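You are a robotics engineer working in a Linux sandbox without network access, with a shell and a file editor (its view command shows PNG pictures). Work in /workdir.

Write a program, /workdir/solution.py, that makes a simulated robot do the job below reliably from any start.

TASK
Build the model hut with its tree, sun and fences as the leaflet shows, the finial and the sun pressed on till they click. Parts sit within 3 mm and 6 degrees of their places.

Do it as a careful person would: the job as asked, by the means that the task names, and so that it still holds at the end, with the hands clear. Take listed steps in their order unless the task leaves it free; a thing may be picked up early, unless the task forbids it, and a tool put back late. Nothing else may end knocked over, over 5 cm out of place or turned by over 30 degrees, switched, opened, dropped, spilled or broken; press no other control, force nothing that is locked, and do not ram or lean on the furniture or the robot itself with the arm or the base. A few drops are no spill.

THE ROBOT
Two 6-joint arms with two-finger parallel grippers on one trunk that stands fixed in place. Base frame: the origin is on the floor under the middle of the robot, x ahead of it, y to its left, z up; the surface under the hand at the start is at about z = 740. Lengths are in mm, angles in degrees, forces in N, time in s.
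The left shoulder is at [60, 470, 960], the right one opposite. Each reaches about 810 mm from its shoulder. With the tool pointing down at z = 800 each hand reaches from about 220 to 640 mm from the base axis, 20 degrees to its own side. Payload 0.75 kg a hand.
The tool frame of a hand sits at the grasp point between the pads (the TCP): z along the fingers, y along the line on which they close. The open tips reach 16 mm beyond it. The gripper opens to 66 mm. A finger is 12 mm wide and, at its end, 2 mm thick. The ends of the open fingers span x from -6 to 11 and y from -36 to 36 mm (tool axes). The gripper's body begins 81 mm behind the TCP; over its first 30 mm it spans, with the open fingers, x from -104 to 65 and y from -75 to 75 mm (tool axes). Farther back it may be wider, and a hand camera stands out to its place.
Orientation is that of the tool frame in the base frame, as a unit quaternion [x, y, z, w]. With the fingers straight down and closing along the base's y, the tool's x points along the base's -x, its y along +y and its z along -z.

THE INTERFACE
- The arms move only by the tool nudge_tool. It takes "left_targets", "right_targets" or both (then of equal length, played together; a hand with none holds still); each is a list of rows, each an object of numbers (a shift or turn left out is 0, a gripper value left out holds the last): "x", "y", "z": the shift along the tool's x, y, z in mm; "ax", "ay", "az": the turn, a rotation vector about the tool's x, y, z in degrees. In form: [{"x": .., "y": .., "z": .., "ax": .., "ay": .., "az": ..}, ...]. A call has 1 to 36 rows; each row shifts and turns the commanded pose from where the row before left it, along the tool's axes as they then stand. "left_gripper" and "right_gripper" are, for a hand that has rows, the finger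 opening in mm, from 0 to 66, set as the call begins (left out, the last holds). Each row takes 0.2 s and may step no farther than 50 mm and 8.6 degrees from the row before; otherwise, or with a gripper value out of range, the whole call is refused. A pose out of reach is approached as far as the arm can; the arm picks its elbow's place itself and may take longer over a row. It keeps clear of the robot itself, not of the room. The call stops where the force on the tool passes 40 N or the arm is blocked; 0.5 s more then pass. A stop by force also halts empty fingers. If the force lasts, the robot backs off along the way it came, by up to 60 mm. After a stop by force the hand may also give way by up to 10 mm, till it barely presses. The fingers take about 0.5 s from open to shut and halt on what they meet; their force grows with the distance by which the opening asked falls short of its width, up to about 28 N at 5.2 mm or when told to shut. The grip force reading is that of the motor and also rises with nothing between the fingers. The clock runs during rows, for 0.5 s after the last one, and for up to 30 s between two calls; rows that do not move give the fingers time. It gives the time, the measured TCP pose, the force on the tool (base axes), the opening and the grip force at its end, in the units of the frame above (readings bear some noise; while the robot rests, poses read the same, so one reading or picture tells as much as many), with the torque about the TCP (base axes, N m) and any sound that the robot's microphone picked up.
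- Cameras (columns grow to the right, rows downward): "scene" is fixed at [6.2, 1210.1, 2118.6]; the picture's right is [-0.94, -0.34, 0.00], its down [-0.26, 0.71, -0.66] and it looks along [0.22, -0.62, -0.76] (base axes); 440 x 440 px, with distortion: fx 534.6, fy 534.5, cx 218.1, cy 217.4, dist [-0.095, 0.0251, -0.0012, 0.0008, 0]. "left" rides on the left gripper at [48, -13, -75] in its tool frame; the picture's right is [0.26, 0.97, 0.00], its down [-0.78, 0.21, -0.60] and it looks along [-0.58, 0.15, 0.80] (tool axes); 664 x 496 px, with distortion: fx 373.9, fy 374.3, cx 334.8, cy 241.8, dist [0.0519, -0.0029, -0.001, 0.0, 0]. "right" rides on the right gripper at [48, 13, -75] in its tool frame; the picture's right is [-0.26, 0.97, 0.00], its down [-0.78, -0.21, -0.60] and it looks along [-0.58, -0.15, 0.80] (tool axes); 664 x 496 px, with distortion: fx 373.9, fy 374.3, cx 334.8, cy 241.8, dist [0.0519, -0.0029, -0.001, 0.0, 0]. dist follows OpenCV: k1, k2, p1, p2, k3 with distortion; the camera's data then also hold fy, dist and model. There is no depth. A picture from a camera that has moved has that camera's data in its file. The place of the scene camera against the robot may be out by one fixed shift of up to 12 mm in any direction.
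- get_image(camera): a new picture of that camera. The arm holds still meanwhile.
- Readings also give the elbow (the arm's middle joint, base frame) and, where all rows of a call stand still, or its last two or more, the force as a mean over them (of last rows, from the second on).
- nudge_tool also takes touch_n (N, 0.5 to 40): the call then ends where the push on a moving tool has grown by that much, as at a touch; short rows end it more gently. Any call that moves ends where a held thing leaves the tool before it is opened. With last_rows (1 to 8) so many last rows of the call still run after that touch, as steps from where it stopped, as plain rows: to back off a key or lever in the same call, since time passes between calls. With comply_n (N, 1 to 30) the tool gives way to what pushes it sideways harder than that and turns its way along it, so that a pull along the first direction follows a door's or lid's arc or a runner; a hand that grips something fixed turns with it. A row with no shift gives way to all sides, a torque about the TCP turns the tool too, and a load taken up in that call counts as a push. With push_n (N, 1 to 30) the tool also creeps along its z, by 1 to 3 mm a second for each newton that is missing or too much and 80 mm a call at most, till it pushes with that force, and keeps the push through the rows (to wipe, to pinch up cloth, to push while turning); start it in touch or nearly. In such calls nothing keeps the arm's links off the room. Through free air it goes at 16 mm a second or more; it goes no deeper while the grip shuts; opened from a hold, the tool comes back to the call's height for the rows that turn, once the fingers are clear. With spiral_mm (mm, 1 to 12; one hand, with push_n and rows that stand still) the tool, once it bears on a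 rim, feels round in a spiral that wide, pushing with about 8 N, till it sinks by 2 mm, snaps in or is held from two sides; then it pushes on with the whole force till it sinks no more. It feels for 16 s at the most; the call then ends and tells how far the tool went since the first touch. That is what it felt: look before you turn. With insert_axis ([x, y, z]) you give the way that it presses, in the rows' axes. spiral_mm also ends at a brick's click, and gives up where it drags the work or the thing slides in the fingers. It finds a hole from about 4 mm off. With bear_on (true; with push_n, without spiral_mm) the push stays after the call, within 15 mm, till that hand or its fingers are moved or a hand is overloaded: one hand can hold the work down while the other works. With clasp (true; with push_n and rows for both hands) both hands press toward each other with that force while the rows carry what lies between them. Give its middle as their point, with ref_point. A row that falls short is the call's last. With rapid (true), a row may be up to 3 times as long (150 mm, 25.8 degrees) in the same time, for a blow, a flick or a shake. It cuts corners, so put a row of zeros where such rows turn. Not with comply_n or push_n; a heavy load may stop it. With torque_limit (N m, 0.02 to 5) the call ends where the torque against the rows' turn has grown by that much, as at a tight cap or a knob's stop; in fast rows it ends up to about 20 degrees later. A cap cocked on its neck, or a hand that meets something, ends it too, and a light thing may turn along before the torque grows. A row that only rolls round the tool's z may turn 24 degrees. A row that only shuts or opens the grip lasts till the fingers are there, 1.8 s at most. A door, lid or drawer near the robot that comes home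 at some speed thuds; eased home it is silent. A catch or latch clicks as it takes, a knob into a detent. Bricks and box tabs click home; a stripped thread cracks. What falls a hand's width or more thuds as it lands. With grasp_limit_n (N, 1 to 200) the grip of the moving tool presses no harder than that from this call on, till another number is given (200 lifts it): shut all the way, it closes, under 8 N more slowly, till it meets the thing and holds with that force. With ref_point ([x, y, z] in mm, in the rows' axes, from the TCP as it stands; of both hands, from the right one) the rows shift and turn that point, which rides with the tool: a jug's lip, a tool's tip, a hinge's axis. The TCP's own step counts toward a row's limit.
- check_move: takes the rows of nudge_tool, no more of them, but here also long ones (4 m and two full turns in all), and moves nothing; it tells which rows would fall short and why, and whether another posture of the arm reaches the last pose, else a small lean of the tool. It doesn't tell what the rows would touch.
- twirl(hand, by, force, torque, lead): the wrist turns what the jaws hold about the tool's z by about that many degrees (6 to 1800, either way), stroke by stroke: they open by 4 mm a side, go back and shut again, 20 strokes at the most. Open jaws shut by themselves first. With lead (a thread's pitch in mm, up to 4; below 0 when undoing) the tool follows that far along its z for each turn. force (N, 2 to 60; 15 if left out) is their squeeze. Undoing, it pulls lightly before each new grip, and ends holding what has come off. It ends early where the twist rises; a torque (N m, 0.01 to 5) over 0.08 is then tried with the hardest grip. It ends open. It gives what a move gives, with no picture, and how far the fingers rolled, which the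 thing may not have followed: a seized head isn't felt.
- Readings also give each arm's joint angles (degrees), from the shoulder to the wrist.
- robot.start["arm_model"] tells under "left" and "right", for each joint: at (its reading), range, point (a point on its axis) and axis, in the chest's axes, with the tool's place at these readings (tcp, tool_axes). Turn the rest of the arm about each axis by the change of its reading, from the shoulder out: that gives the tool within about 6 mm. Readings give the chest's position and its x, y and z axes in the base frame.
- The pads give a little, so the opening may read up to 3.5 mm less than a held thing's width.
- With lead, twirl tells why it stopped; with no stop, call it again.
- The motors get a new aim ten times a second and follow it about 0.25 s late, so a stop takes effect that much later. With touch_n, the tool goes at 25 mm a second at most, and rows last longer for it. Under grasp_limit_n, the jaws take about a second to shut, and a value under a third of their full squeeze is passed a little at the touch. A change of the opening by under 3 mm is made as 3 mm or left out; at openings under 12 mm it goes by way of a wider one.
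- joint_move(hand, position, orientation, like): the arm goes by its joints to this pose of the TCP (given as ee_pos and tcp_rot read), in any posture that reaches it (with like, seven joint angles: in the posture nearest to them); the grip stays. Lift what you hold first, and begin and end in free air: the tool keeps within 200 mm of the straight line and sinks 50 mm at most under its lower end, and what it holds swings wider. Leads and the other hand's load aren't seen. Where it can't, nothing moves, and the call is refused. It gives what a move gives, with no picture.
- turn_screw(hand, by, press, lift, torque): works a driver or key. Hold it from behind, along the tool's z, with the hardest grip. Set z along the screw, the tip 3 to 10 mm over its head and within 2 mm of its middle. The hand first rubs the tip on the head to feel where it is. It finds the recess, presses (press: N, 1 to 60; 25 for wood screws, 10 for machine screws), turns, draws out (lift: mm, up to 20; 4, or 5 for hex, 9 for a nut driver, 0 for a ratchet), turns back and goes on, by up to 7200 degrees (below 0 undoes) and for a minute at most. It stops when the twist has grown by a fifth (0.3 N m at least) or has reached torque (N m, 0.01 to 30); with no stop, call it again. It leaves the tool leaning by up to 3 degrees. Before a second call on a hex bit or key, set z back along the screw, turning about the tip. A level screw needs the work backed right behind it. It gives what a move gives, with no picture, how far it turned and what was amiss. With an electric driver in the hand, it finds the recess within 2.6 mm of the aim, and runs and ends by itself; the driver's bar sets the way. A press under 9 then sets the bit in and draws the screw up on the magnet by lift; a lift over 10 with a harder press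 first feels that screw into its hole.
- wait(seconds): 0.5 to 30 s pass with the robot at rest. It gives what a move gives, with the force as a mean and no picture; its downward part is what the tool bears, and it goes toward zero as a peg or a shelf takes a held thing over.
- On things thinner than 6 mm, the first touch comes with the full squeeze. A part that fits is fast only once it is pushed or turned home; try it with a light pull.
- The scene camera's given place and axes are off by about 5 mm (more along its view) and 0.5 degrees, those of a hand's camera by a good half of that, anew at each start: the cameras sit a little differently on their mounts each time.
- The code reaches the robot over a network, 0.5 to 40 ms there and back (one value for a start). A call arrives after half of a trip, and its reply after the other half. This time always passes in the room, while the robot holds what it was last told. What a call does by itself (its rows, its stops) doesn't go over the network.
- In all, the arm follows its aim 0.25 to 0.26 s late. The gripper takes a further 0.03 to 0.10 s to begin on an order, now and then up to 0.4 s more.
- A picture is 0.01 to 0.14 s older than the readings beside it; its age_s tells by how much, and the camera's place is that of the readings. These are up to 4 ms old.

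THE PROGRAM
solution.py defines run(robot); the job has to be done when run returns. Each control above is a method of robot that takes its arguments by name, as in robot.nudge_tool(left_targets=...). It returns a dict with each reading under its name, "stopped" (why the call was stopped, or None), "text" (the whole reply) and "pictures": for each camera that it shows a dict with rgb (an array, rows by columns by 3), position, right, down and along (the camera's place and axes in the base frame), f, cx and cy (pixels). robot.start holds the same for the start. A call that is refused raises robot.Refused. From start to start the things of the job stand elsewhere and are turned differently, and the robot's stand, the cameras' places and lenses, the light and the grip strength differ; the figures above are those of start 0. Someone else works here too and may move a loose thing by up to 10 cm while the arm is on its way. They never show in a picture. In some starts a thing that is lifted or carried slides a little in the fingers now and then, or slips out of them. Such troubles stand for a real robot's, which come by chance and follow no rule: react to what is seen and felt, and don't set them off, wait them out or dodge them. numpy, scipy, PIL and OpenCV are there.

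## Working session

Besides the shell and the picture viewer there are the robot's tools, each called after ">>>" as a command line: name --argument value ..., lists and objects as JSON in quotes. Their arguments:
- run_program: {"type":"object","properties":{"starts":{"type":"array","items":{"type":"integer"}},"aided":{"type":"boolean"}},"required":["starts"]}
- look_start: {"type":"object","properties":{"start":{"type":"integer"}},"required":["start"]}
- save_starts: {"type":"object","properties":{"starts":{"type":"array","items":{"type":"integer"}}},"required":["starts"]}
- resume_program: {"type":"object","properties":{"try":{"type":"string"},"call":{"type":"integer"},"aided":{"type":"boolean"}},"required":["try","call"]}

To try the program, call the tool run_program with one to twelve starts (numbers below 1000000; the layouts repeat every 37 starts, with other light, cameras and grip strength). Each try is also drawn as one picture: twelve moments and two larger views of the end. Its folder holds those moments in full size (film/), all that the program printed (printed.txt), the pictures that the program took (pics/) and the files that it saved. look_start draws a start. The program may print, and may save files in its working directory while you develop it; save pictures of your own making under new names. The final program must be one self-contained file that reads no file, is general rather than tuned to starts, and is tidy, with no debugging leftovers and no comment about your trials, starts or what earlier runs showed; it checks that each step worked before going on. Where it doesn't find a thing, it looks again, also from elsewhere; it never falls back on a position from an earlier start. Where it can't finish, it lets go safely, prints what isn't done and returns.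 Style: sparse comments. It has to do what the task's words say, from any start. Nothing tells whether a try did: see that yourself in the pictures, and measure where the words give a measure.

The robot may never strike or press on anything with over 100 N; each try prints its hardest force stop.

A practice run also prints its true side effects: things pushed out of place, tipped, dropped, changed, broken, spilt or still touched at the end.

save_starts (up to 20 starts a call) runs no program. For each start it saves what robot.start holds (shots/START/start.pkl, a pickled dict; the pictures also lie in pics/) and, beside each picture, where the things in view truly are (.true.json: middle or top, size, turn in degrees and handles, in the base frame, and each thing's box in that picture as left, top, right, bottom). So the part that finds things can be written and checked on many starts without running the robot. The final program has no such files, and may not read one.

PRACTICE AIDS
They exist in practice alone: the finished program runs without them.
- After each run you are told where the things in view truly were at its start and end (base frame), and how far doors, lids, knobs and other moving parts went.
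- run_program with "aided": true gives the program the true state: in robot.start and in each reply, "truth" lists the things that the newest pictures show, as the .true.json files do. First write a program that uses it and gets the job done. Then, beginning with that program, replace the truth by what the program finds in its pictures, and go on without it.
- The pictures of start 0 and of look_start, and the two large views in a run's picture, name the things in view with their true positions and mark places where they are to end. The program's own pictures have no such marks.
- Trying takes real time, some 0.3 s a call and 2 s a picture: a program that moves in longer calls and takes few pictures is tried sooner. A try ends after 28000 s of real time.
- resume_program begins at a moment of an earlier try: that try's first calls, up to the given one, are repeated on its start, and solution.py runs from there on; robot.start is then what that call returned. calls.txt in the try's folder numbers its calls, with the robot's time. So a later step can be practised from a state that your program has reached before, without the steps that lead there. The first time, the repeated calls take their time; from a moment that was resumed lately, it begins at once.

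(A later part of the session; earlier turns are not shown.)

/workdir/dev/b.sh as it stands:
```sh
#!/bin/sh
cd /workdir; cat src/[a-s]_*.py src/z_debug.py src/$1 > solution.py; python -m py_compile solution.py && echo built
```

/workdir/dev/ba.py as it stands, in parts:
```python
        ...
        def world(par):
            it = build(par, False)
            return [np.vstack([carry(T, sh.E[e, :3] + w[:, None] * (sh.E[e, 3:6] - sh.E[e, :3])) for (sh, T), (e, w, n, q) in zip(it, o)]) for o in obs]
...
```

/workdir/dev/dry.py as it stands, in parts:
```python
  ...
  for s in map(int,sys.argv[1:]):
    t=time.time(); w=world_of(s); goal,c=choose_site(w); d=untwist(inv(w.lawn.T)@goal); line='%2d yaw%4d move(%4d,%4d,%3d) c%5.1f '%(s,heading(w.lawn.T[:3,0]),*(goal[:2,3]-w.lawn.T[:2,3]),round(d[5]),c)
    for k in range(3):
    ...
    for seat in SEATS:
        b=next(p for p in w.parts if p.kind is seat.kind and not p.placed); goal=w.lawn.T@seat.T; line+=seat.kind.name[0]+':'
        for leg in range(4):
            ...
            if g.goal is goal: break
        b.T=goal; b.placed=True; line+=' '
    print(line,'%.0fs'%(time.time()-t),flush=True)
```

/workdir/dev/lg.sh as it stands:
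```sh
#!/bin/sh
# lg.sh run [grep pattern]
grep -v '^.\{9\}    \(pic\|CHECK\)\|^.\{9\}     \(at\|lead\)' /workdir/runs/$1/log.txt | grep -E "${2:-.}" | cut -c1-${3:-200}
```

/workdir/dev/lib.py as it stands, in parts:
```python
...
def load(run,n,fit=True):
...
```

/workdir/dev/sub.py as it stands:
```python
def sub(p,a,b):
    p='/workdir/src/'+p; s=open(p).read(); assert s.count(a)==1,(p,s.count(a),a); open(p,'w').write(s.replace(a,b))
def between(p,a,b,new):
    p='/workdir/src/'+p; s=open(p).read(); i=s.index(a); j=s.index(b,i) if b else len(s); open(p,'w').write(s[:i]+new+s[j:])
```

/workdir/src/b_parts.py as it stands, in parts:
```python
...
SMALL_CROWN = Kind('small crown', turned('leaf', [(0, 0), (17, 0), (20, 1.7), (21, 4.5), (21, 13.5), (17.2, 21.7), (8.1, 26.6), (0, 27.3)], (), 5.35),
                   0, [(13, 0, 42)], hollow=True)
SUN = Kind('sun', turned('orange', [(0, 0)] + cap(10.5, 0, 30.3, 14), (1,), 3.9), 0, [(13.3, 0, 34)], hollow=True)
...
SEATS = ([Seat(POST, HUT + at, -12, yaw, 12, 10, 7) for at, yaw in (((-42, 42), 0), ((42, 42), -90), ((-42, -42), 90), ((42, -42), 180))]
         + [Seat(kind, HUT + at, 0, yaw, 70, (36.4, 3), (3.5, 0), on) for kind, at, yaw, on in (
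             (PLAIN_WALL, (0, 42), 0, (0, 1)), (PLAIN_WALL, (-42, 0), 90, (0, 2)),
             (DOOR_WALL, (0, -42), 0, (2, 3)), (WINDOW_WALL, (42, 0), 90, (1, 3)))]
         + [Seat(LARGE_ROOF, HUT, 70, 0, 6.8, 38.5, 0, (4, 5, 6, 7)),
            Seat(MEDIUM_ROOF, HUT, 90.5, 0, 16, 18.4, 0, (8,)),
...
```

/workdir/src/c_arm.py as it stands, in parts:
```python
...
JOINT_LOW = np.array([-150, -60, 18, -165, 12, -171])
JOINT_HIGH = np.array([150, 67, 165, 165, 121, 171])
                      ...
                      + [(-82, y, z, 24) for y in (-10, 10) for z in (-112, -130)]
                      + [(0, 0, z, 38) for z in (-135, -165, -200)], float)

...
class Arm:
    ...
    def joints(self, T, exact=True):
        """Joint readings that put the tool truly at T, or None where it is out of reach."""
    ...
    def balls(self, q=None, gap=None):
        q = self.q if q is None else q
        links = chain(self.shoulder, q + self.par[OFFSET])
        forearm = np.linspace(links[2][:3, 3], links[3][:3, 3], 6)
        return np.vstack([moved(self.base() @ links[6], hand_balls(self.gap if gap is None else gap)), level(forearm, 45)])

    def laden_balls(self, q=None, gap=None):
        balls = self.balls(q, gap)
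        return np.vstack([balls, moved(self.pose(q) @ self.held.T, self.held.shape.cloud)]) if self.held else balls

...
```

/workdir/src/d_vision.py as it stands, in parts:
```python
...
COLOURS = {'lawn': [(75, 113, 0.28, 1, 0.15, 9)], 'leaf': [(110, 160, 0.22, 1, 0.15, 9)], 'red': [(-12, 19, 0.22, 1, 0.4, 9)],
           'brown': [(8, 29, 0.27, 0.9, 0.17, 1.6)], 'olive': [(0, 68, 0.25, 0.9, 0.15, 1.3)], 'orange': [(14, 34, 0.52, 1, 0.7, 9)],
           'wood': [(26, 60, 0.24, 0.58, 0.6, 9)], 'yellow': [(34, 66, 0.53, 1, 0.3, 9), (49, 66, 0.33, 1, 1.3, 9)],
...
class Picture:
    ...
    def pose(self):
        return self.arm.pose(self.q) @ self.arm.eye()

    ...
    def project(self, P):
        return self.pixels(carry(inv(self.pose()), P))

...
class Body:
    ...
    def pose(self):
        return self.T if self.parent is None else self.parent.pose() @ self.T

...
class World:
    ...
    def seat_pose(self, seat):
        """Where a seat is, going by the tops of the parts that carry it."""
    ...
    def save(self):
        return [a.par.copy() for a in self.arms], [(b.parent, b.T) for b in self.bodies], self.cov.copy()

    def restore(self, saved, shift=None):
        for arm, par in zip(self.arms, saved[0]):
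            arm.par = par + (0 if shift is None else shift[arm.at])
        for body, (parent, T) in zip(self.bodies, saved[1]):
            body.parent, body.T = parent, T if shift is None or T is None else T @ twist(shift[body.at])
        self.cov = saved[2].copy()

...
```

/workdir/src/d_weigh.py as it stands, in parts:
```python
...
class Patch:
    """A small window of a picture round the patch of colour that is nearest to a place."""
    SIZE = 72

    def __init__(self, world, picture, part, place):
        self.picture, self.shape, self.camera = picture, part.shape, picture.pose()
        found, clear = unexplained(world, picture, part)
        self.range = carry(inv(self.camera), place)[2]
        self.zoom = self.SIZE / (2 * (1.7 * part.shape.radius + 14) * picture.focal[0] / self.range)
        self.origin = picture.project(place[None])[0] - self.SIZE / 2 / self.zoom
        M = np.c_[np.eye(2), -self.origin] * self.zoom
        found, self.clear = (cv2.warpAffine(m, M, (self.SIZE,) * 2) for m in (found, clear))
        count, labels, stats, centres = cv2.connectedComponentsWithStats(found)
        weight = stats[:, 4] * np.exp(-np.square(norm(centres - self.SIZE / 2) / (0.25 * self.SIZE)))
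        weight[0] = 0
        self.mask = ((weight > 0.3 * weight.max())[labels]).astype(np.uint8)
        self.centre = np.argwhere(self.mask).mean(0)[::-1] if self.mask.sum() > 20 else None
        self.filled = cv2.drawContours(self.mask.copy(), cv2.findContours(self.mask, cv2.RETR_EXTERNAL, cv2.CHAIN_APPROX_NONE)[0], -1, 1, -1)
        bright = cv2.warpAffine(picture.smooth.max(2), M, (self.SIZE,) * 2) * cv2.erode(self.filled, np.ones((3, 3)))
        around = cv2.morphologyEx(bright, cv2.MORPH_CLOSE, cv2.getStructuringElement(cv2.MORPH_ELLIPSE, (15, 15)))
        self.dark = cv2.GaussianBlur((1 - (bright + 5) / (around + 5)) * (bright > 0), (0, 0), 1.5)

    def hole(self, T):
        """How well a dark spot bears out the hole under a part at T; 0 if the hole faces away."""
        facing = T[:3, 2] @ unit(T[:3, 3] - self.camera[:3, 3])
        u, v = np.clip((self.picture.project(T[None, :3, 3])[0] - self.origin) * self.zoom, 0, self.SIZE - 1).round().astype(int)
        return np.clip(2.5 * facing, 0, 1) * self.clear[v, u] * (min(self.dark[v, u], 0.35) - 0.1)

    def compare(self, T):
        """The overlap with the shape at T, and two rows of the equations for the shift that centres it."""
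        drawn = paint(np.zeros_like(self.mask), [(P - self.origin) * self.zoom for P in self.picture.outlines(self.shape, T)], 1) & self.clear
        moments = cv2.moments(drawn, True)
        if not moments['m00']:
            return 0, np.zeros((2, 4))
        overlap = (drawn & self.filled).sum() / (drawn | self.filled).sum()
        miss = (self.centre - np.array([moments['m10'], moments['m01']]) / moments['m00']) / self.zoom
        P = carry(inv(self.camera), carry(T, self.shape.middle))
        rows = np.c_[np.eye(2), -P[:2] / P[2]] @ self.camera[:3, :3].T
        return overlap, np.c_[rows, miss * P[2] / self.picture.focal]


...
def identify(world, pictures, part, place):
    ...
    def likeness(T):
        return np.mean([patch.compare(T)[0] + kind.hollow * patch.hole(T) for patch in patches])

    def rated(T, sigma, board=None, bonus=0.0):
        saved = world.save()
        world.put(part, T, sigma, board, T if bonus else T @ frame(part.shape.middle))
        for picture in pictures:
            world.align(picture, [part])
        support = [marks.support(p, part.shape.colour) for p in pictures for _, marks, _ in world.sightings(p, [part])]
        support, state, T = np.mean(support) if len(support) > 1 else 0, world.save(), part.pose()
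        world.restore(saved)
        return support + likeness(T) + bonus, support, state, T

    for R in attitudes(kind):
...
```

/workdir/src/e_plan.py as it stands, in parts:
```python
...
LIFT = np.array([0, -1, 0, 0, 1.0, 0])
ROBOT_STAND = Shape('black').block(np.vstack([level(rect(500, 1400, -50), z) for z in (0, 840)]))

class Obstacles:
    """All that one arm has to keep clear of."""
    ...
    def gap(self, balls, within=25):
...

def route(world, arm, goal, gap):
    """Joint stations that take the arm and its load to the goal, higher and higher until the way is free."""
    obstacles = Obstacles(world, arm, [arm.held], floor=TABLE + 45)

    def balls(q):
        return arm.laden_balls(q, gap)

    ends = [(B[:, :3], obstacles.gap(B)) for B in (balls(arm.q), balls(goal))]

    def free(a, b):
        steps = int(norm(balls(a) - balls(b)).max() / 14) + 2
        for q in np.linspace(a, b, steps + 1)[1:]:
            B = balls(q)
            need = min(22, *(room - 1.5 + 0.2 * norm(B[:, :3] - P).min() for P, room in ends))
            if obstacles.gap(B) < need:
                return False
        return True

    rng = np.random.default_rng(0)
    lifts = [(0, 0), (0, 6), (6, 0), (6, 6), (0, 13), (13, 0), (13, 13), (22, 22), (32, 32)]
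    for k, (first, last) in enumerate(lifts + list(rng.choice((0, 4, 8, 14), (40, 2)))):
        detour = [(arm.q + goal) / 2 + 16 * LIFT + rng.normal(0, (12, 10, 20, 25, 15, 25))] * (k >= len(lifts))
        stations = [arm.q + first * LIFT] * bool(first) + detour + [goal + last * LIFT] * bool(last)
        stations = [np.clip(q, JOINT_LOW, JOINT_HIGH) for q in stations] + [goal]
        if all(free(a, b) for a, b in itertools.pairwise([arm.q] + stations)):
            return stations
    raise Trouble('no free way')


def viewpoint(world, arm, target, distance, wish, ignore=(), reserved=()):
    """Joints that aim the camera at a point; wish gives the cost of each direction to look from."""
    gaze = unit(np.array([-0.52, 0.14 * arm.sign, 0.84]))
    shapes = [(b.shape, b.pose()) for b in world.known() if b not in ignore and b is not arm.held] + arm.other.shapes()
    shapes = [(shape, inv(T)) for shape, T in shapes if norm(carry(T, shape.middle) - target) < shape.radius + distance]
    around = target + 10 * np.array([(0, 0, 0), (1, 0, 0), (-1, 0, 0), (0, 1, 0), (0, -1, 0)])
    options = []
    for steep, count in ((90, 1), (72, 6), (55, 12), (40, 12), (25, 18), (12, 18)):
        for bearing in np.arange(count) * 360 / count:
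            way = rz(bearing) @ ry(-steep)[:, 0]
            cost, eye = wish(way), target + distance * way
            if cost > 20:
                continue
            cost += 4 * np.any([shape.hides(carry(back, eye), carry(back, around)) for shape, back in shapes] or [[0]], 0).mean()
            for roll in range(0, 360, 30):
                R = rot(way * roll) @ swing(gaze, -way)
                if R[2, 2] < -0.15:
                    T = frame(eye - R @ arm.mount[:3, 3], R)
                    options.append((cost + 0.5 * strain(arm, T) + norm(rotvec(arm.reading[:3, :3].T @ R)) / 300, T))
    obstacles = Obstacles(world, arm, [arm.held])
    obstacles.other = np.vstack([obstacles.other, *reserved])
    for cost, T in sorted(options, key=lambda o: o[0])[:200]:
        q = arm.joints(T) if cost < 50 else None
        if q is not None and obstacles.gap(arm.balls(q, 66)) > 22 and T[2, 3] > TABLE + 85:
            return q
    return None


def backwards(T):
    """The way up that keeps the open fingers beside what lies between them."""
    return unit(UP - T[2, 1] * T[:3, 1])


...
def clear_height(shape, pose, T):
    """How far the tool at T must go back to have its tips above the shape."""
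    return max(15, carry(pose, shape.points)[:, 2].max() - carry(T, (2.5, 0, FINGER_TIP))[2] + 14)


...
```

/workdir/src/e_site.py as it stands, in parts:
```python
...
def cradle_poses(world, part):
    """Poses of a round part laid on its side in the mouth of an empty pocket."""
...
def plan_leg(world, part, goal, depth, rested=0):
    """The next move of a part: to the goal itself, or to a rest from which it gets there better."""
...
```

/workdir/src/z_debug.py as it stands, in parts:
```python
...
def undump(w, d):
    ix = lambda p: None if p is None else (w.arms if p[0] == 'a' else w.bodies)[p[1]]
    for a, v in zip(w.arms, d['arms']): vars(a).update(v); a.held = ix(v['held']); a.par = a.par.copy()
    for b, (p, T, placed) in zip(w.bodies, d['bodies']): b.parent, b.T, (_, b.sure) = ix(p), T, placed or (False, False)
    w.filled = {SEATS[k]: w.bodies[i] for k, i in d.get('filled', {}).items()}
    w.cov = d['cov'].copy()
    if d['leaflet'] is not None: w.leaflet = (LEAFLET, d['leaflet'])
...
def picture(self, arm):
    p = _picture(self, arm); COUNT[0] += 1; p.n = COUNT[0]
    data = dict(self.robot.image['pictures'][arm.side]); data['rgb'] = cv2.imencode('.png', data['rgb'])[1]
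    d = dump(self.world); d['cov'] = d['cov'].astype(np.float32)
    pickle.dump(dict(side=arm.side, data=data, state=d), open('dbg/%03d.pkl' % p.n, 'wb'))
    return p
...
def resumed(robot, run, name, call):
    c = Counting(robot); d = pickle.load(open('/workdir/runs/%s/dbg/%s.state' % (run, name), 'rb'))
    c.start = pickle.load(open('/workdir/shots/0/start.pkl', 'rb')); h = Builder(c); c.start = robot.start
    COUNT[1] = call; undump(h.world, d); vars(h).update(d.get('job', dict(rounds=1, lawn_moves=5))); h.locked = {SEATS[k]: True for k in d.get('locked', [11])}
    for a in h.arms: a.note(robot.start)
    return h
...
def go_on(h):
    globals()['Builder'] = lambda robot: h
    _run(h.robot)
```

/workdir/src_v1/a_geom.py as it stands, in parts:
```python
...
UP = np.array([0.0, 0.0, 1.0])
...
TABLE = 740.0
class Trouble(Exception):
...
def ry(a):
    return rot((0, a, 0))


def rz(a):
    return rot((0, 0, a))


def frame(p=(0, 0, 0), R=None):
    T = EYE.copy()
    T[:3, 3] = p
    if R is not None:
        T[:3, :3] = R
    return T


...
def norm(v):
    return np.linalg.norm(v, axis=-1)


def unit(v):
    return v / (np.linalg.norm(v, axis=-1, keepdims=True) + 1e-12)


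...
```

View /workdir/v/a.png

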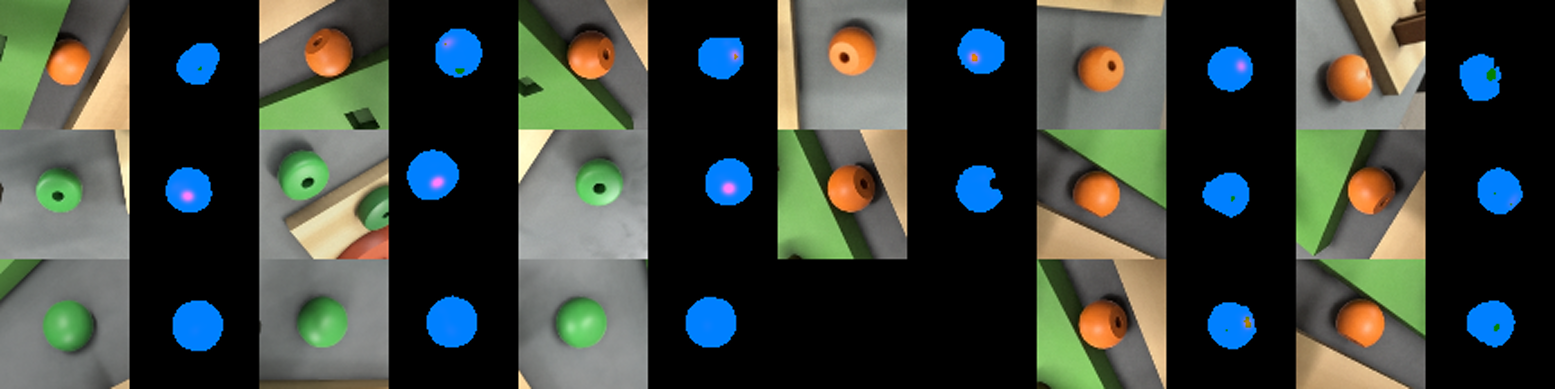

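```bash
cd /workdir/dev && python - <<'E'
from sub import *
sub('d_vision.py',"'orange': [(14, 34, 0.52, 1, 0.7, 9)],","'orange': [(14, 34, 0.52, 1, 0.7, 9), (8, 32, 0.72, 1, 0.2, 9)],")
sub('d_weigh.py',"SIZE = 72","SIZE = 100")
between('d_weigh.py',"        around = cv2.morphologyEx(bright","    def compare",'''        around = cv2.morphologyEx(bright, cv2.MORPH_CLOSE, cv2.getStructuringElement(cv2.MORPH_ELLIPSE, (21, 21)))
        dark = cv2.GaussianBlur((1 - (bright + 5) / (around + 5)) * (bright > 0), (0, 0), 1.3)
        _, darkness, _, self.spot = cv2.minMaxLoc(dark)
        self.spotted = np.clip((darkness - 0.15) / 0.15, 0, 1)

    def hole_conflict(self, T):
        """From 0 to 1: a dark spot that is not the hole under a part at T, or that hole in view with no dark spot."""
        facing = T[:3, 2] @ unit(T[:3, 3] - self.camera[:3, 3])
        uv = np.clip((self.picture.project(T[None, :3, 3])[0] - self.origin) * self.zoom, 0, self.SIZE - 1)
        miss = min(1, norm(uv - self.spot) / 14) if facing > 0 else 1
        return self.spotted * miss + (1 - self.spotted) * np.clip(3 * facing - 1, 0, 1) * self.clear[int(uv[1]), int(uv[0])]

''')
sub('d_weigh.py',"patch.compare(T)[0] + kind.hollow * patch.hole(T)","patch.compare(T)[0] - 0.6 * kind.hollow * patch.hole_conflict(T)")
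sub('d_weigh.py','''        support, state, T = np.mean(support) if len(support) > 1 else 0, world.save(), part.pose()
        world.restore(saved)
        return support + likeness(T) + bonus, support, state, T
''','''        support, state, fitted = np.mean(support) if len(support) > 1 else 0, world.save(), part.pose()
        world.restore(saved)
        return support + likeness(fitted) + bonus * min(1, 2.5 - abs(fitted - T)[2, 3]), support, state, fitted
''')
E
python ex.py "sun,small crown,finial" 013_start0,013_start13,013_start9,020_start0
cat > q2.py <<'E'
from lib import *
def state(run,name):
    w=load(run,1,False)[0]; undump(w,pickle.load(open(f'/workdir/runs/{run}/dbg/{name}.state','rb'))); return w
if __name__=='__main__':
    w=state('020_start0','trouble4'); part=w.parts[11]; seat=SEATS[16]; goal=w.seat_pose(seat)
    g=plan_leg(w,part,goal,seat.depth,1); arm=g.arm; T=part.pose()@g.start@g.tool; rise=clear_height(part.shape,part.pose(),T)
    q=arm.joints(frame(backwards(T)*rise)@T); print(q,arm.q,rise,T)
    O=Obstacles(w,arm,[None],floor=TABLE+45); B=arm.balls(q,66); print(O.gap(B),O.gap(arm.balls(q,50)),(B[:,2]-B[:,3]).min())
    for k in (0,1,2,4,6,9,13): print(k,O.gap(arm.balls(q+k*LIFT,66)),arm.pose(q+k*LIFT)[:3,3])
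E
python q2.py
```

```text
[-41.53  12.82 136.76  59.51  42.53  40.7 ] [  10.13   13.89  127.28  -42.49   50.2  -153.64] 38.75035615001832 [[  0.56   0.72   0.41 355.8 ]
 [  0.63  -0.69   0.36 363.69]
 [  0.54   0.06  -0.84 775.83]
 [  0.     0.     0.     1.  ]]
3.6236427116688965 3.6236427116688965 798.2529211136426
0 3.6236427116688965 [354.13 365.29 814.52]
1 2.5089850151162914 [355.63 366.97 820.87]
2 1.8179732683199745 [357.01 368.72 827.24]
4 0.7144710767805442 [359.37 372.4  839.98]
6 -0.012630644699147098 [361.22 376.33 852.71]
9 0.8405503346386816 [363.03 382.69 871.73]
13 8.94664778541005 [363.6  392.01 896.8 ]Traceback (most recent call last):
  File "/workdir/dev/ex.py", line 33, in <module>
    dk=[Patch(w,p,part,place).dark.max() for p in pics]
        ^^^^^^^^^^^^^^^^^^^^^^^^^^
AttributeError: 'Patch' object has no attribute 'dark'
```

```bash
cd /workdir/dev && python - <<'E'
from sub import *
between('e_plan.py',"def route(","def viewpoint",'''def route(world, arm, goal, gap):
    """Joint stations that take the arm and its load to the goal, higher and higher until the way is free."""
    obstacles, rng = Obstacles(world, arm, [arm.held], floor=TABLE + 45), np.random.default_rng(0)

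    def balls(q):
        return arm.laden_balls(q, gap)

    def room(q):
        return obstacles.gap(balls(q))

    def way_out(q):
        path = [q]
        while len(path) < 12 and room(path[-1]) < 22:
            steps = [(arm.joints(frame(10 * way) @ arm.pose(path[-1])), way[2]) for way in WAYS_OUT]
            q = max(((room(q) + rise, q) for q, rise in steps if q is not None), key=lambda s: s[0], default=(0, None))[1]
            if q is None or room(q) < room(path[-1]) - 0.3:
                break
            path.append(q)
        return path

    def link(start, end, detours):
        ends = [(balls(q)[:, :3], room(q)) for q in (start, end)]

        def free(q):
            B = balls(q)
            return obstacles.gap(B) >= min(22, *(least - 1.5 + 0.2 * norm(B[:, :3] - P).min() for P, least in ends))

        for k, (first, last) in enumerate(LIFTS + list(rng.choice((0, 4, 8, 14), (detours, 2)))):
            detour = [(start + end) / 2 + 16 * LIFT + rng.normal(0, (12, 10, 20, 25, 15, 25))] * (k >= len(LIFTS))
            stations = [start + first * LIFT] * bool(first) + detour + [end + last * LIFT] * bool(last)
            stations = [np.clip(q, JOINT_LOW, JOINT_HIGH) for q in stations] + [end]
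            if all(free(q) for a, b in itertools.pairwise([start] + stations)
                   for q in np.linspace(a, b, int(norm(balls(a) - balls(b)).max() / 14) + 3)[1:]):
                return stations
        return None

    direct = link(arm.q, goal, 0)
    if direct:
        return direct
    out, back = way_out(arm.q), way_out(goal)[::-1]
    between = link(out[-1], back[0], 60)
    if not between:
        raise Trouble('no free way')
    return out[1:] + between + back[1:]


''')
sub('e_plan.py',"ROBOT_STAND =","""LIFTS = [(0, 0), (0, 6), (6, 0), (6, 6), (0, 13), (13, 0), (13, 13), (22, 22), (32, 32)]
WAYS_OUT = [UP] + [rz(bearing) @ ry(-steep)[:, 0] for steep in (50, 10) for bearing in range(0, 360, 45)]
ROBOT_STAND =""")
sub('c_arm.py',"for z in (-135, -165, -200)], float)","for z in (-135, -165, -200)], float) + (0, 0, 0, 4)")
E
sed -i 's/Patch(w,p,part,place).dark.max()/Patch(w,p,part,place).spotted/' ex.py; python ex.py "sun,small crown,finial" 013_start0,013_start13,013_start9,020_start0
cat >> q2.py <<'E'
    t=time.time(); print(np.array(route(w,arm,q,66)),time.time()-t)
E
python q2.py | tail -8
sed -i 's/goal,c=choose_site(w)/goal,c=choose_site(w),0/; s/b=next(p for p in w.parts if p.kind is seat.kind and not p.placed)/b=next(p for p in w.loose() if p.kind is seat.kind)/; s/b.T=goal; b.placed=True/b.T=goal; w.filled[seat]=b/' dry.py; nproc; (for i in 0 1 2 3; do python dry.py $(seq $i 4 36) > /tmp/dry$i.txt 2>&1 & done; wait; cat /tmp/dry?.txt | sort -n)
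```

```text
0 013_start0 [12, 13, 14] sun True [494.8 294.7 756.3] tilt 113 [0. 1. 1.]
1 013_start0 [18, 19, 20] small crown True [ 670.7 -197.6  753.9] tilt 0 [0. 0. 0.]
2 013_start13 [12, 13, 14] sun True [367.1 539.1 755.4] tilt 151 [1. 1. 0.]
3 013_start13 [15, 16, 17] small crown True [ 550.  -507.7  753.1] tilt 180 [1. 1. 1.]
4 013_start9 [15, 16, 17] sun True [407.4 531.5 773.1] tilt 0 [0. 0. 0.]
5 020_start0 [10, 11, 12] small crown True [ 670.8 -197.5  753.9] tilt 0 [0. 0. 0.]
6 020_start0 [13, 14, 15] sun True [493.9 300.1 756.9] tilt 100 [1.   0.   0.42]
7 020_start0 [16, 17, 18] small crown True [ 670.9 -197.5  753.7] tilt 0 [0. 0. 0.]
8 020_start0 [23, 24, 25] small crown True [410.   -0.1 753.4] tilt 0 [0. 0. 0.]
9 020_start0 [36, 37, 38] small crown True [489.7  -1.6 753.7] tilt 0 [0. 0. 0.]
10 020_start0 [39, 40, 41] small crown False   [0. 0. 0.]
11 020_start0 [47, 48, 49] sun True [494.3 299.9 757.1] tilt 100 [0. 1. 0.]
12 020_start0 [54, 55, 56] sun True [361.2 369.9 771.1] tilt 92 [1. 0. 0.]
13 020_start0 [89, 90, 91] sun True [413.2  53.1 756. ] tilt 113 [1. 0. 1.]
14 020_start0 [96, 97, 98] sun True [358.8 366.5 771.3] tilt 93 [0. 0. 1.]
15 020_start0 [107, 108, 109] sun True [358.9 366.6 771.3] tilt 93 [0. 1. 1.]
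2
                                                               ~~~~~~~~~^^^
                                                               ~~~~~~~~~^^^
                                                               ~~~~~~~~~^^^
                                                               ~~~~~~~~~^^^
                                                    ~~~~~~^^^
                                                    ~~~~~~^^^
                                                    ~~~~~~^^^
                                                    ~~~~~~^^^
                     ~~~~~~~~^^^
                     ~~~~~~~~^^^
                     ~~~~~~~~^^^
                     ~~~~~~~~^^^
    T=truth(s); g=lambda n:[t for t in T if n in t['name']]; l=g('lawn')[0]
    T=truth(s); g=lambda n:[t for t in T if n in t['name']]; l=g('lawn')[0]
    T=truth(s); g=lambda n:[t for t in T if n in t['name']]; l=g('lawn')[0]
    T=truth(s); g=lambda n:[t for t in T if n in t['name']]; l=g('lawn')[0]
    t=time.time(); w=world_of(s); goal,c=choose_site(w),0; d=untwist(inv(w.lawn.T)@goal); line='%2d yaw%4d move(%4d,%4d,%3d) c%5.1f '%(s,heading(w.lawn.T[:3,0]),*(goal[:2,3]-w.lawn.T[:2,3]),round(d[5]),c)
    t=time.time(); w=world_of(s); goal,c=choose_site(w),0; d=untwist(inv(w.lawn.T)@goal); line='%2d yaw%4d move(%4d,%4d,%3d) c%5.1f '%(s,heading(w.lawn.T[:3,0]),*(goal[:2,3]-w.lawn.T[:2,3]),round(d[5]),c)
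    t=time.time(); w=world_of(s); goal,c=choose_site(w),0; d=untwist(inv(w.lawn.T)@goal); line='%2d yaw%4d move(%4d,%4d,%3d) c%5.1f '%(s,heading(w.lawn.T[:3,0]),*(goal[:2,3]-w.lawn.T[:2,3]),round(d[5]),c)
    t=time.time(); w=world_of(s); goal,c=choose_site(w),0; d=untwist(inv(w.lawn.T)@goal); line='%2d yaw%4d move(%4d,%4d,%3d) c%5.1f '%(s,heading(w.lawn.T[:3,0]),*(goal[:2,3]-w.lawn.T[:2,3]),round(d[5]),c)
    w=load('011_start8',12,False)[0]; x,y,yaw,TL,TR=layout(s)
    w=load('011_start8',12,False)[0]; x,y,yaw,TL,TR=layout(s)
    w=load('011_start8',12,False)[0]; x,y,yaw,TL,TR=layout(s)
    w=load('011_start8',12,False)[0]; x,y,yaw,TL,TR=layout(s)
  File "/workdir/dev/dry.py", line 14, in <module>
  File "/workdir/dev/dry.py", line 14, in <module>
  File "/workdir/dev/dry.py", line 14, in <module>
  File "/workdir/dev/dry.py", line 14, in <module>
  File "/workdir/dev/dry.py", line 6, in world_of
  File "/workdir/dev/dry.py", line 6, in world_of
  File "/workdir/dev/dry.py", line 6, in world_of
  File "/workdir/dev/dry.py", line 6, in world_of
  File "/workdir/dev/r2.py", line 16, in layout
  File "/workdir/dev/r2.py", line 16, in layout
  File "/workdir/dev/r2.py", line 16, in layout
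  File "/workdir/dev/r2.py", line 16, in layout
IndexError: list index out of range
IndexError: list index out of range
IndexError: list index out of range
IndexError: list index out of range
Traceback (most recent call last):
Traceback (most recent call last):
Traceback (most recent call last):
Traceback (most recent call last):Traceback (most recent call last):
  File "/workdir/dev/q2.py", line 6, in <module>
    g=plan_leg(w,part,goal,seat.depth,1); arm=g.arm; T=part.pose()@g.start@g.tool; rise=clear_height(part.shape,part.pose(),T)
                                              ^^^^^
AttributeError: 'NoneType' object has no attribute 'arm'
```

```bash
cd /workdir/dev && python - <<'E'
from sub import *
between('e_site.py',"    if tilt > 95 and part.kind","    for k, (rest",'''    if tilt > 45 and part.kind in (SUN, SMALL_CROWN):
        cradles = [(rest, frame(rest[:3, 3]), 0) for rest in cradle_poses(world, part)]
        routes = cradles if tilt > 125 else routes + cradles
''')
E
cd /workdir; python dev/q2.py | tail -8;  (for i in 0 1; do python dev/dry.py $(seq $i 2 36) > /tmp/dry$i.txt 2>&1 & done; wait; cat /tmp/dry[01].txt | sort -n)
```

```text
1 19.914851441255905 [355.14 368.18 823.59]
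2 25 [354.14 368.74 828.79]
4 25 [351.86 369.95 839.14]
6 25 [349.25 371.28 849.39]
9 25 [344.69 373.5  864.56]
13 25 [337.47 376.85 884.34]
[[  10.13    7.89  127.28  -42.49   56.2  -153.64]
 [ -21.73    9.    131.14    5.3    37.56  106.83]] 0.017021656036376953
 0 yaw   0 move( -50,  30,  0) c  0.0 l0 | p:L1 p:L1 p:L1 p:L1 p:L1 p:L1 d:L1 w:L1 l:R9(60) m:L4(40) s:R1L1 f:R1L1 p:L2 t:R1L1 l:R2L2 s:R3L2 s:L1 f:L2 f:L2  19s
 1 yaw -88 move(-110,   0,  0) c  0.0 l24 | p:L1 p:L3 p:L1 p:L2 p:L3L2 p:L1 d:L1 w:L2 l:R2 m:R3 s:R2 f:R2 p:L1 t:R1 l:R2 s:R3 s:L8(140)L5(60)L2 f:L4 f:L2  18s
 2 yaw  35 move( -60,  10, 45) c  0.0 l0 | p:L1 p:L1 p:L2 p:L1 p:L1 p:L1 d:L1 w:L1 l:R2 m:R2 s:R2 f:R2 p:L1 t:R4L1 l:R6(40)L6(40) s:R3 s:L2 f:L2 f:L5(40)R5(40)  26s
 3 yaw  -1 move( -50, -30,  0) c  0.0 l0 | p:L1 p:L1 p:L1 p:L1 p:L1 p:L1 d:L1 w:L1 l:R2 m:R3 s:R2 f:R2 p:L2 t:R1L1 l:R2L4 s:R3L2 s:L8(130)L5(60)L1 f:L3R4 f:L2  29s
 4 yaw -89 move(-110, -20,  0) c  0.0 l8 | p:L1 p:L2 p:L1 p:L1 p:L2 p:L1 d:L1 w:L2 l:R2 m:R3 s:R2 f:R2 p:L1 t:R1 l:R2 s:R3 s:L1 f:L2 f:L2  6s
 5 yaw -91 move(-130,  20,  0) c  0.0 l8 | p:L1 p:L1 p:L1 p:L1 p:L1 p:L1 d:L1 w:L1 l:R3 m:R4 s:R3 f:R3 p:L1 t:R1 l:R2 s:R4(40) s:L8(130)L7(50)L1 f:L2 f:L2  17s
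 6 yaw  96 move( -70,  20, -7) c  0.0 l0 | p:L1 p:L1 p:L1 p:L1 p:L1 p:L1 d:L1 w:L1 l:R2 m:R3 s:R3 f:R2 p:L2 t:R1L1 l:R2L2 s:R3L3 s:L1 f:L2 f:L2  18s
 7 yaw -93 move(-160, -10,  0) c  0.0 l16 | p:L1 p:L2 p:L1 p:L1 p:L1 p:L1 d:L1 w:L2 l:R2 m:R2 s:R2 f:R2 p:L2 t:R1 l:R2 s:R2 s:L8(140)L5(60)L2 f:L2 f:L2  15s
 8 yaw  80 move(-100,  10,  7) c  0.0 r0 | p:L1 p:L1 p:L2 p:L1 p:L1 p:L2 d:L1 w:L1 l:R2 m:R2 s:R2 f:R1 p:L2 t:R2 l:R2 s:R2 s:L2 f:L2 f:L5(30)R6(20)  18s
 9 yaw -86 move(-130, -10,  0) c  0.0 l0 | p:L1 p:L1 p:L2 p:L2 p:L1 p:L1 d:L1 w:L1 l:R2 m:R3 s:R2 f:R2 p:L2 t:R1 l:R2 s:R2 s:L8(130)L4(50)L1 f:L2 f:L2  14s
10 yaw -89 move(-130,   0,  0) c  0.0 l0 | p:L1 p:L1 p:L1 p:L1 p:L1 p:L1 d:L1 w:L1 l:R2 m:R3 s:R2 f:R2 p:L2 t:R1 l:R2 s:R3 s:L1 f:L2 f:L2  6s
11 yaw  -8 move( -40,  50,  7) c  0.0 l0 | p:L1 p:L1 p:L1 p:L1 p:L1 p:L1 d:L1 w:L1 l:R4(50) m:R5(50) s:R4 f:R4 p:L2 t:R1L1 l:R2L2 s:R3L2 s:L8(130)L9(50)L1 f:L2 f:L2  28s
12 yaw -78 move(-110,   0, -7) c  0.0 l8 | p:L1 p:L2 p:L1 p:L1 p:L1 p:L1 d:L1 w:L2 l:R2 m:R2 s:R2 f:R2 p:L2 t:R1 l:R2 s:R2 s:L1 f:L2 f:L2  6s
13 yaw-160 move( -50,   0, 45) c  0.0 l8 | p:L1 p:L3 p:L1 p:L1 p:L2 p:L1 d:L1 w:L1 l:R2 m:R3 s:R2 f:R2 p:L1 t:R1 l:R2 s:R2 s:L8(130)L4L2 f:L2 f:L2  12s
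14 yaw  -3 move( -30,  10,  0) c  0.0 l0 | p:L1 p:L1 p:L1 p:L2 p:L1 p:L1 d:L2 w:L2 l:R2 m:R2 s:R2 f:R2 p:L2 t:R5(50) l:R4 s:R3 s:L1 f:NONE f:L2  10s
15 yaw  92 move(-170, -10,  0) c  0.0 l8 | p:L1 p:L1 p:L1 p:L1 p:L1 p:L1 d:L1 w:L1 l:R2 m:R3 s:R2 f:R2 p:L2 t:R1L2 l:R3L3 s:R4 s:L9(130)L9(50)L2 f:L2 f:L8(30)R5(40)  35s
16 yaw 162 move( -50,  90, 15) c  0.0 l16 | p:L2 p:L1 p:L1 p:L1 p:L1 p:L1 d:L1 w:L1 l:R2 m:R3 s:R2 f:R2 p:L3 t:R1 l:R2 s:R2 s:L3 f:L2 f:L2  5s
17 yaw -85 move(-110,   0,  0) c  0.0 l0 | p:L1 p:L1 p:L1 p:L1 p:L1 p:L1 d:L1 w:L1 l:R2 m:R3 s:R2 f:R2 p:L2 t:R1 l:R2 s:R2 s:L8(130)L5(60)L2 f:L2 f:L2  14s
18 yaw-167 move( -30,  60,  0) c  0.0 l0 | p:L1 p:L1 p:L1 p:L1 p:L1 p:L1 d:L1 w:L1 l:R3 m:R4(40) s:R3 f:R3 p:L2 t:R1 l:R2 s:R2 s:L2 f:L2 f:L2  5s
19 yaw  -6 move( -40,  60,  7) c  0.0 l8 | p:L1 p:L1 p:L1 p:L1 p:L1 p:L1 d:L1 w:L1 l:R2 m:R3 s:R2 f:R2 p:L2 t:R1L2 l:R2L2 s:R2L2 s:L8(140)L5(50)L2 f:L6(50)R4 f:L2  24s
20 yaw -93 move(-110, -20,  0) c  0.0 l8 | p:L1 p:L2 p:L1 p:L1 p:L1 p:L1 d:L1 w:L2 l:R2 m:R3 s:R2 f:R2 p:L2 t:R1 l:R2 s:R2 s:L1 f:L2 f:L2  6s
21 yaw  10 move( -40,  50, -7) c  0.0 l0 | p:L1 p:L1 p:L1 p:L1 p:L1 p:L1 d:L1 w:L1 l:R4 m:L4(40) s:R4 f:R3 p:L2 t:R1L1 l:R2L2 s:R3L2 s:L8(130)L5(60)L1 f:L2 f:L2  19s
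22 yaw -97 move(-100, -10,  0) c  0.0 l0 | p:L1 p:L1 p:L1 p:L1 p:L1 p:L1 d:L1 w:L1 l:R4 m:L4(40) s:R4 f:R3 p:L2 t:R1 l:R2 s:R3 s:L1 f:L2 f:L2  5s
23 yaw -92 move( -70,   0,  0) c  0.0 l0 | p:L1 p:L1 p:L1 p:L2 p:L1 p:L1 d:L1 w:L1 l:R2 m:R3 s:R2 f:R2 p:L2 t:R1 l:R2 s:R2 s:L8(120)L4(50)L1 f:L2 f:L2  11s
24 yaw-148 move( -80,  30, 45) c  0.0 l8 | p:L1 p:L1 p:L1 p:L1 p:L1 p:L1 d:L1 w:L1 l:R3 m:R4(50) s:R4 f:R3 p:L1 t:R1 l:R2 s:R5(40) s:L1 f:L2 f:L2  5s
25 yaw 160 move( -30,  40, 15) c  0.0 l8 | p:L2 p:L1 p:L1 p:L1 p:L1 p:L1 d:L1 w:L1 l:R2 m:R3 s:R3 f:R2 p:L4 t:R1 l:R2 s:R2 s:L8(130)L5(50)L3 f:L2 f:L2  14s
26 yaw -12 move( -30,  40,  0) c  0.0 l0 | p:L1 p:L1 p:L1 p:L1 p:L1 p:L1 d:L1 w:L1 l:L6(50) m:L3 s:R1L2 f:R1L1 p:L2 t:R1L1 l:R2L2 s:R5(40)L2 s:L1 f:L2 f:L2  15s
27 yaw   6 move( -40,  80,  0) c  0.0 l0 | p:L1 p:L1 p:L1 p:L1 p:L1 p:L1 d:L1 w:L1 l:R4(50) m:L5(40) s:R4(50) f:R4 p:L2 t:R1L1 l:R2L2 s:R3L2 s:L8(130)L5(60)L1 f:L2 f:L2  17s
28 yaw -91 move(-150,   0,  0) c  0.0 l0 | p:L1 p:L1 p:L1 p:L1 p:L1 p:L1 d:L1 w:L1 l:R3 m:L4 s:R3 f:R3 p:L2 t:R1 l:R2 s:R3 s:L1 f:L2 f:L2  6s
29 yaw-163 move( -20,  40,  7) c  0.0 l0 | p:L1 p:L1 p:L1 p:L1 p:L1 p:L1 d:L1 w:L1 l:R4 m:R4(50) s:R4 f:R3 p:L2 t:R1 l:R2 s:R3 s:L8(130)L4L2 f:L2 f:L2  9s
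30 yaw  78 move(-120,   0,  7) c  0.0 l0 | p:L2 p:L2 p:L2 p:L2 p:L1 p:L1 d:L1 w:L1 l:R2 m:R3 s:R2 f:R2 p:L2 t:R1L1 l:R2L2 s:R2L2 s:L1 f:L2 f:L2  17s
31 yaw-173 move( -40,  90, -7) c  0.0 l8 | p:L1 p:L1 p:L1 p:L1 p:L1 p:L1 d:L1 w:L1 l:R3 m:R4 s:R3 f:R3 p:L2 t:R1 l:R2 s:R3 s:L8(140)L6(60)L4 f:L2 f:L2  12s
32 yaw -83 move( -80,  20, -7) c  0.0 r8 | p:L1 p:L2 p:L1 p:L1 p:L2 p:L1 d:L1 w:L2 l:R2 m:R2 s:R2 f:R1 p:L1 t:R1 l:R2 s:R2 s:L1 f:L4 f:L2  6s
33 yaw -92 move(-110,   0,  0) c  0.0 l8 | p:L1 p:L2 p:L1 p:L1 p:L1 p:L1 d:L1 w:L2 l:R2 m:R2 s:R2 f:R2 p:L2 t:R1 l:R2 s:R2 s:L8(140)L5(60)L2 f:L2 f:L2  11s
34 yaw -92 move(-110, -10,  0) c  0.0 l0 | p:L2 p:L2 p:L2 p:L2 p:L1 p:L1 d:L1 w:L1 l:R3 m:L3 s:R3 f:R3 p:L2 t:R1 l:R2 s:R2 s:L1 f:L2 f:L2  6s
35 yaw -94 move(-120, -10,  0) c  0.0 l0 | p:L1 p:L1 p:L1 p:L1 p:L1 p:L1 d:L1 w:L1 l:R4(50) m:L3 s:R4(50) f:R4(50) p:L2 t:R2 l:R2 s:R3 s:L8(120)L6(50)L2 f:L2 f:L2  13s
36 yaw -83 move(-100,  50, -7) c  0.0 r0 | p:L1 p:L2 p:L1 p:L1 p:L1 p:L1 d:L1 w:L2 l:R2 m:R2 s:R2 f:R1 p:L1 t:R1 l:R2 s:R2 s:L1 f:L3 f:L2  6s
```

```bash
cd /workdir && grep -h "CHECKPOINT" runs/020_start0/log.txt; cat > src/t_res.py <<'E'
def run(robot):
    h = resumed(robot, '020_start0', 'seat16', 766); h.survey = lambda f=h.survey, n=[]: f() if n else n.append(1); go_on(h)
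E
dev/b.sh t_res.py
```

```text
 669  100    CHECKPOINT seat15 call 669
 704  150    CHECKPOINT trouble2 call 704
 729  182    CHECKPOINT seat15 call 729
 766  229    CHECKPOINT seat16 call 766
 936  481    CHECKPOINT trouble3 call 936
 963  521    CHECKPOINT seat16 call 963
 995  594    CHECKPOINT trouble4 call 995
1013  619    CHECKPOINT seat16 call 1013
1029  651    CHECKPOINT trouble5 call 1029
1033  657    CHECKPOINT trouble5 call 1033
1034  661    CHECKPOINT trouble5 call 1034
1035  664    CHECKPOINT trouble5 call 1035
built
```

>>> resume_program --try "020_start0" --call 766

```text
start 0: the program ran to its end; ended at 1855 s after 238 calls; force stops 1, the hardest at 40 N; side effects: none; picture: runs/021_start0/film.png
truly, at the start (base frame, mm): model lawn middle [465.0, 174.0, 753.0], turned 0.0 degrees; grooved corner post middle [354.0, 531.0, 789.0], turned -90.0 degrees; grooved corner post middle [354.0, 475.0, 789.0], turned -90.0 degrees; grooved corner post middle [354.0, 419.0, 789.0], turned -90.0 degrees; grooved corner post middle [353.0, 363.0, 789.0], turned -90.0 degrees; door wall middle [492.0, 501.0, 783.0], turned -90.0 degrees; window wall middle [491.0, 391.0, 783.0], turned -90.0 degrees; plain wall middle [567.0, 500.0, 783.0], turned -90.0 degrees; plain wall middle [566.0, 390.0, 783.0], turned -90.0 degrees; picket fence middle [420.0, 502.0, 770.0], turned -90.0 degrees; picket fence middle [419.0, 392.0, 770.0], turned -90.0 degrees; large roof tier middle [532.0, -151.0, 772.0], turned -93.0 degrees; medium roof tier middle [379.0, -135.0, 776.0], turned -93.0 degrees; small roof tier middle [339.0, -323.0, 773.0], turned -145.0 degrees; tree trunk middle [443.0, -292.0, 801.0], turned -93.0 degrees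; large tree crown middle [501.0, -284.0, 769.0], turned -93.0 degrees
truly, at the end (base frame, mm): model lawn middle [419.0, 177.0, 753.0], turned 1.0 degrees; grooved corner post middle [439.0, 154.0, 795.0], turned 90.0 degrees; grooved corner post middle [439.0, 237.0, 795.0], turned -179.0 degrees; grooved corner post middle [354.0, 237.0, 795.0], turned -89.0 degrees; picket fence middle [342.0, 96.0, 778.0], turned 1.0 degrees; picket fence middle [454.0, 97.0, 778.0], turned 1.0 degrees; large roof tier middle [398.0, 196.0, 851.0], turned 14.0 degrees; medium roof tier middle [399.0, 196.0, 876.0], turned 180.0 degrees; small roof tier middle [399.0, 196.0, 898.0], turned 35.0 degrees; tree trunk middle [527.0, 218.0, 809.0], turned -47.0 degrees; large tree crown middle [527.0, 218.0, 839.0], turned -14.0 degrees; small tree crown middle [527.0, 218.0, 863.0], turned 169.0 degrees; sun pole middle [291.0, 248.0, 829.0], turned -119.0 degrees; wooden sun middle [291.0, 248.0, 909.0], turned 24.0 degrees; hut wall board middle [459.0, 447.0, 749.0], turned -91.0 degrees
Looking again: the sun is not to be seen.
The model is built.
```

```bash
cd /workdir/dev && ./lg.sh 021_start0 | head -70; grep "    lead" ../runs/021_start0/log.txt | cut -c1-150 | head -30
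```

```text
 767  112 REPLY None ['right hand out of reach, approached as far as the arm can: row 3 (row 3: joint 6 at its end (1 is at the shoulder); short by 7.0 mm and 2.0 degrees)', "right joints allow a turn
 768  113 REPLY None ['right hand out of reach, approached as far as the arm can: row 1 (row 1: joint 6 at its end (1 is at the shoulder); short by 11.0 mm and 1.0 degrees)', "right joints allow a tur
 769  114 REPLY None ['right hand out of reach, approached as far as the arm can: row 1 (row 1: joint 6 at its end (1 is at the shoulder); short by 11.0 mm and 1.0 degrees)', "right joints allow a tur
 770  114 REPLY None ['right hand out of reach, approached as far as the arm can: row 1 (row 1: joint 6 at its end (1 is at the shoulder); short by 19.0 mm and 1.0 degrees)', "right joints allow a tur
 771  115 REPLY None ['right hand out of reach, approached as far as the arm can: row 1 (row 1: joint 6 at its end (1 is at the shoulder); short by 19.0 mm and 1.0 degrees)', "right joints allow a tur
 772  115 REPLY None ['right hand out of reach, approached as far as the arm can: row 1 (row 1: joint 6 at its end (1 is at the shoulder); short by 18.0 mm and 1.0 degrees)', "right joints allow a tur
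 773  115 REPLY None ['right hand out of reach, approached as far as the arm can: row 1 (row 1: joint 6 at its end (1 is at the shoulder); short by 10.0 mm and 1.0 degrees)', "right joints allow a tur
 775  119 REPLY None ['left hand out of reach, approached as far as the arm can: row 8 (row 8: joint 2 at its end (1 is at the shoulder); short by 25.0 mm and 4.0 degrees)', "left joints allow a turn 
 780  127 EXAMINE sun False [359. 366. 771.] [369.2 377.4 772. ] yaw -3 tilt 93.0 pic 2
 780  127 TROUBLE the sun is not to be seen | fill pic 2
 780  127 SURVEY 6 pic 3
 806  163 EXAMINE sun True [492. 296. 767.] [494.9 314.4 759.5] yaw -6 tilt 100.2 pic 14
 812  174 EXAMINE sun True [494. 300. 757.] [494.8 314.4 759.1] yaw -2 tilt 97.8 pic 17
 812  182 TAKE sun left cost 8.5 lean 120 [ 0.   0.  13.3] 34 50 50 from [494.8 314.4 759.1] yaw -2 tilt 97.8 to [351. 359. 772.] pic 18
 822  192  held 32.2 [-1.74 -0.14 -2.08  0.06  0.69  0.59]
 832  204  set down
 838  214 EXAMINE sun True [360. 371. 771.] [348.4 360.5 771. ] yaw -45 tilt 89.5 pic 24
 838  218 TAKE sun left cost 5.4 lean 60 [ 0.   0.  13.3] 34 44 50 from [348.4 360.5 771. ] yaw -45 tilt 89.5 to [500. 255. 766.] pic 25
 847  227  held 32.5 [ 0.34 -0.05 -0.25 -0.2   0.16 -0.03]
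 856  241  set down
 863  254 EXAMINE sun True [501. 256. 781.] [500.9 255.4 765.9] yaw 0 tilt 0.0 pic 31
 863  255 TAKE sun left cost 3.5 lean 40 [ 0.   0.  13.3] 34 50 50 from [500.9 255.4 765.9] yaw 0 tilt 0.0 to [299. 253. 894.] pic 32
 873  267  held 32.6 [-0.93 -0.01 -0.47 -0.04  1.19  0.29]
 877  277  sight 0.96 hold [-10.57   0.02 -16.42] rel [ 1.42  8.08 31.69  1.2  -1.46  0.  ] seat [-0.19  0.3   1.45] pic 35
 887  286  ENTER sun True [0.71 0.71] [0 0] [ 0.55 -0.75  0.64 -0.15 -0.01  0.  ]
 891  290 GAUGE sun 1.00 [-0.24  0.14  0.75 -0.01 -0.01 -0.  ] misfit 0.76 pic 37
 895  297 GAUGE sun 1.00 [-0.13  0.19  0.78 -0.04 -0.06 -0.  ] misfit 0.78 pic 39
 895  297  PRESS left lean 0 24
 908  314 REPLY stopped in row 4 (left hand): the force on the tool passed its limit at 40 N (the readings are from after the stop); the commanded pose is now the measured one ["left joints allow a tu
 912  318 GAUGE sun 1.00 [ 0.14  0.21 -0.33 -0.07 -0.07 -0.  ] misfit 0.44 pic 41
 912  318 LOCK True
 912  318 TAKE fence left cost 1.7 lean 0 [25.5  0.  35. ] 6 22 22 from [424.8 397.7 748. ] yaw 89 tilt 0.0 to [463. 102. 756.] pic 42
 921  328  held 4.6 [-0.67  0.02 -1.55 -0.29 -0.39  0.14]
 925  338  sight 0.87 hold [-27.38   0.16 -40.24] rel [-0.05 -4.01 31.57 -6.25  0.93  0.34] seat [0. 0. 0.] pic 45
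 934  348  ENTER fen False [1. 1.] [1.25 6.  ] [ 1.89 -1.45 10.   -0.33 -0.36 -0.25]
 938  351  sight 0.84 hold [-27.51   0.1  -39.7 ] rel [ 3.34  1.59 37.49  5.59 -1.2   0.04] seat [0. 0. 0.] pic 47
 943  360  ENTER fen False [-1. -1.] [1.25 6.  ] [ 2.51 -0.73  9.7  -0.49 -0.59  0.35]
 947  364  sight 0.87 hold [-27.91   0.18 -39.71] rel [-3.03 -0.01 31.71 -5.43  1.95  0.36] seat [0. 0. 0.] pic 49
 953  373  ENTER fen True [1. 1.] [1.25 6.  ] [ 0.31  0.08  0.29 -0.06 -0.01 -0.2 ]
 957  376 GAUGE fence 0.90 [-0.   -0.06  0.34 -0.17  0.07 -0.13] misfit 0.11 pic 51
 957  376 TAKE fence left cost 1.5 lean 10 [-8.5  0.  30. ] 6 22 22 from [426. 508. 748.] yaw 89 tilt 0.0 to [351. 101. 756.] pic 52
 967  386  held 4.6 [-1.96  0.1   2.04 -0.19 -0.65  0.14]
 972  399  sight 0.92 hold [  2.63   0.16 -39.61] rel [ 3.68 -2.49 38.3  11.46  1.1   0.79] seat [0. 0. 0.] pic 55
 981  410  ENTER fen True [ 1. -1.] [ 2.5 12. ] [ 0.28 -0.38  0.38 -0.3  -0.1  -0.11]
 985  413 GAUGE fence 0.87 [ 0.18  0.09  0.31 -0.16 -0.02  0.25] misfit 0.13 pic 57
1003  443 INSPECT pos:0.25 pos:0.09 pos:0.13 pos:0.12 pw:0.23 pw:0.32 dw:0.23 ww:0.24 lr:0.59 mr:0.64 sr:0.55 fin:0.56 pol:0.50 tru:0.17 lc:0.26 sc:0.13 sun:0.41 fen:0.12 fen:0.11
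 900  301     lead [ 0.    0.42  0.4  -0.04 -0.07 -0.  ] err [-0.06 -0.58 -0.38] F [2.36, -1.73, 13.88] 11.7
 901  303     lead [ 0.06  0.7   0.7  -0.01 -0.    0.  ] err [-0.05 -0.48 -0.39] F [-1.63, 1.53, 12.42] 11.8
 902  304     lead [ 0.11  0.98  0.99  0.01  0.04 -0.  ] err [-0.16 -0.48 -0.49] F [-0.84, 0.56, 11.99] 11.8
 903  306     lead [ 0.16  1.26  1.28  0.05  0.06 -0.  ] err [-0.14  0.22 -0.5 ] F [0.97, -1.22, 12.49] 11.8
 904  307     lead [ 0.15  1.53  1.52  0.01 -0.08  0.  ] err [-0.47  0.61 -0.93] F [3.47, -3.25, 15.63] 11.8
 905  309     lead [ 0.14  1.8   1.73 -0.03 -0.39  0.  ] err [-0.97  0.9  -1.33] F [3.7, -3.8, 17.35] 11.8
 906  311     lead [ 0.14  2.07  1.88 -0.05 -0.86 -0.  ] err [ 0.36  0.14 -1.58] F [3.6, -3.35, 20.57] 11.8
 907  312     lead [ 0.09  2.36  2.18 -0.13 -0.78 -0.  ] err [ 0.51  0.04 -1.63] F [4.12, -3.39, 26.51] 11.8
 908  314     lead [ 0.05  2.64  2.48 -0.2  -0.68  0.  ] err [ 0.4  -0.05 -1.22] F [1.98, 0.36, 37.46] 11.5
```

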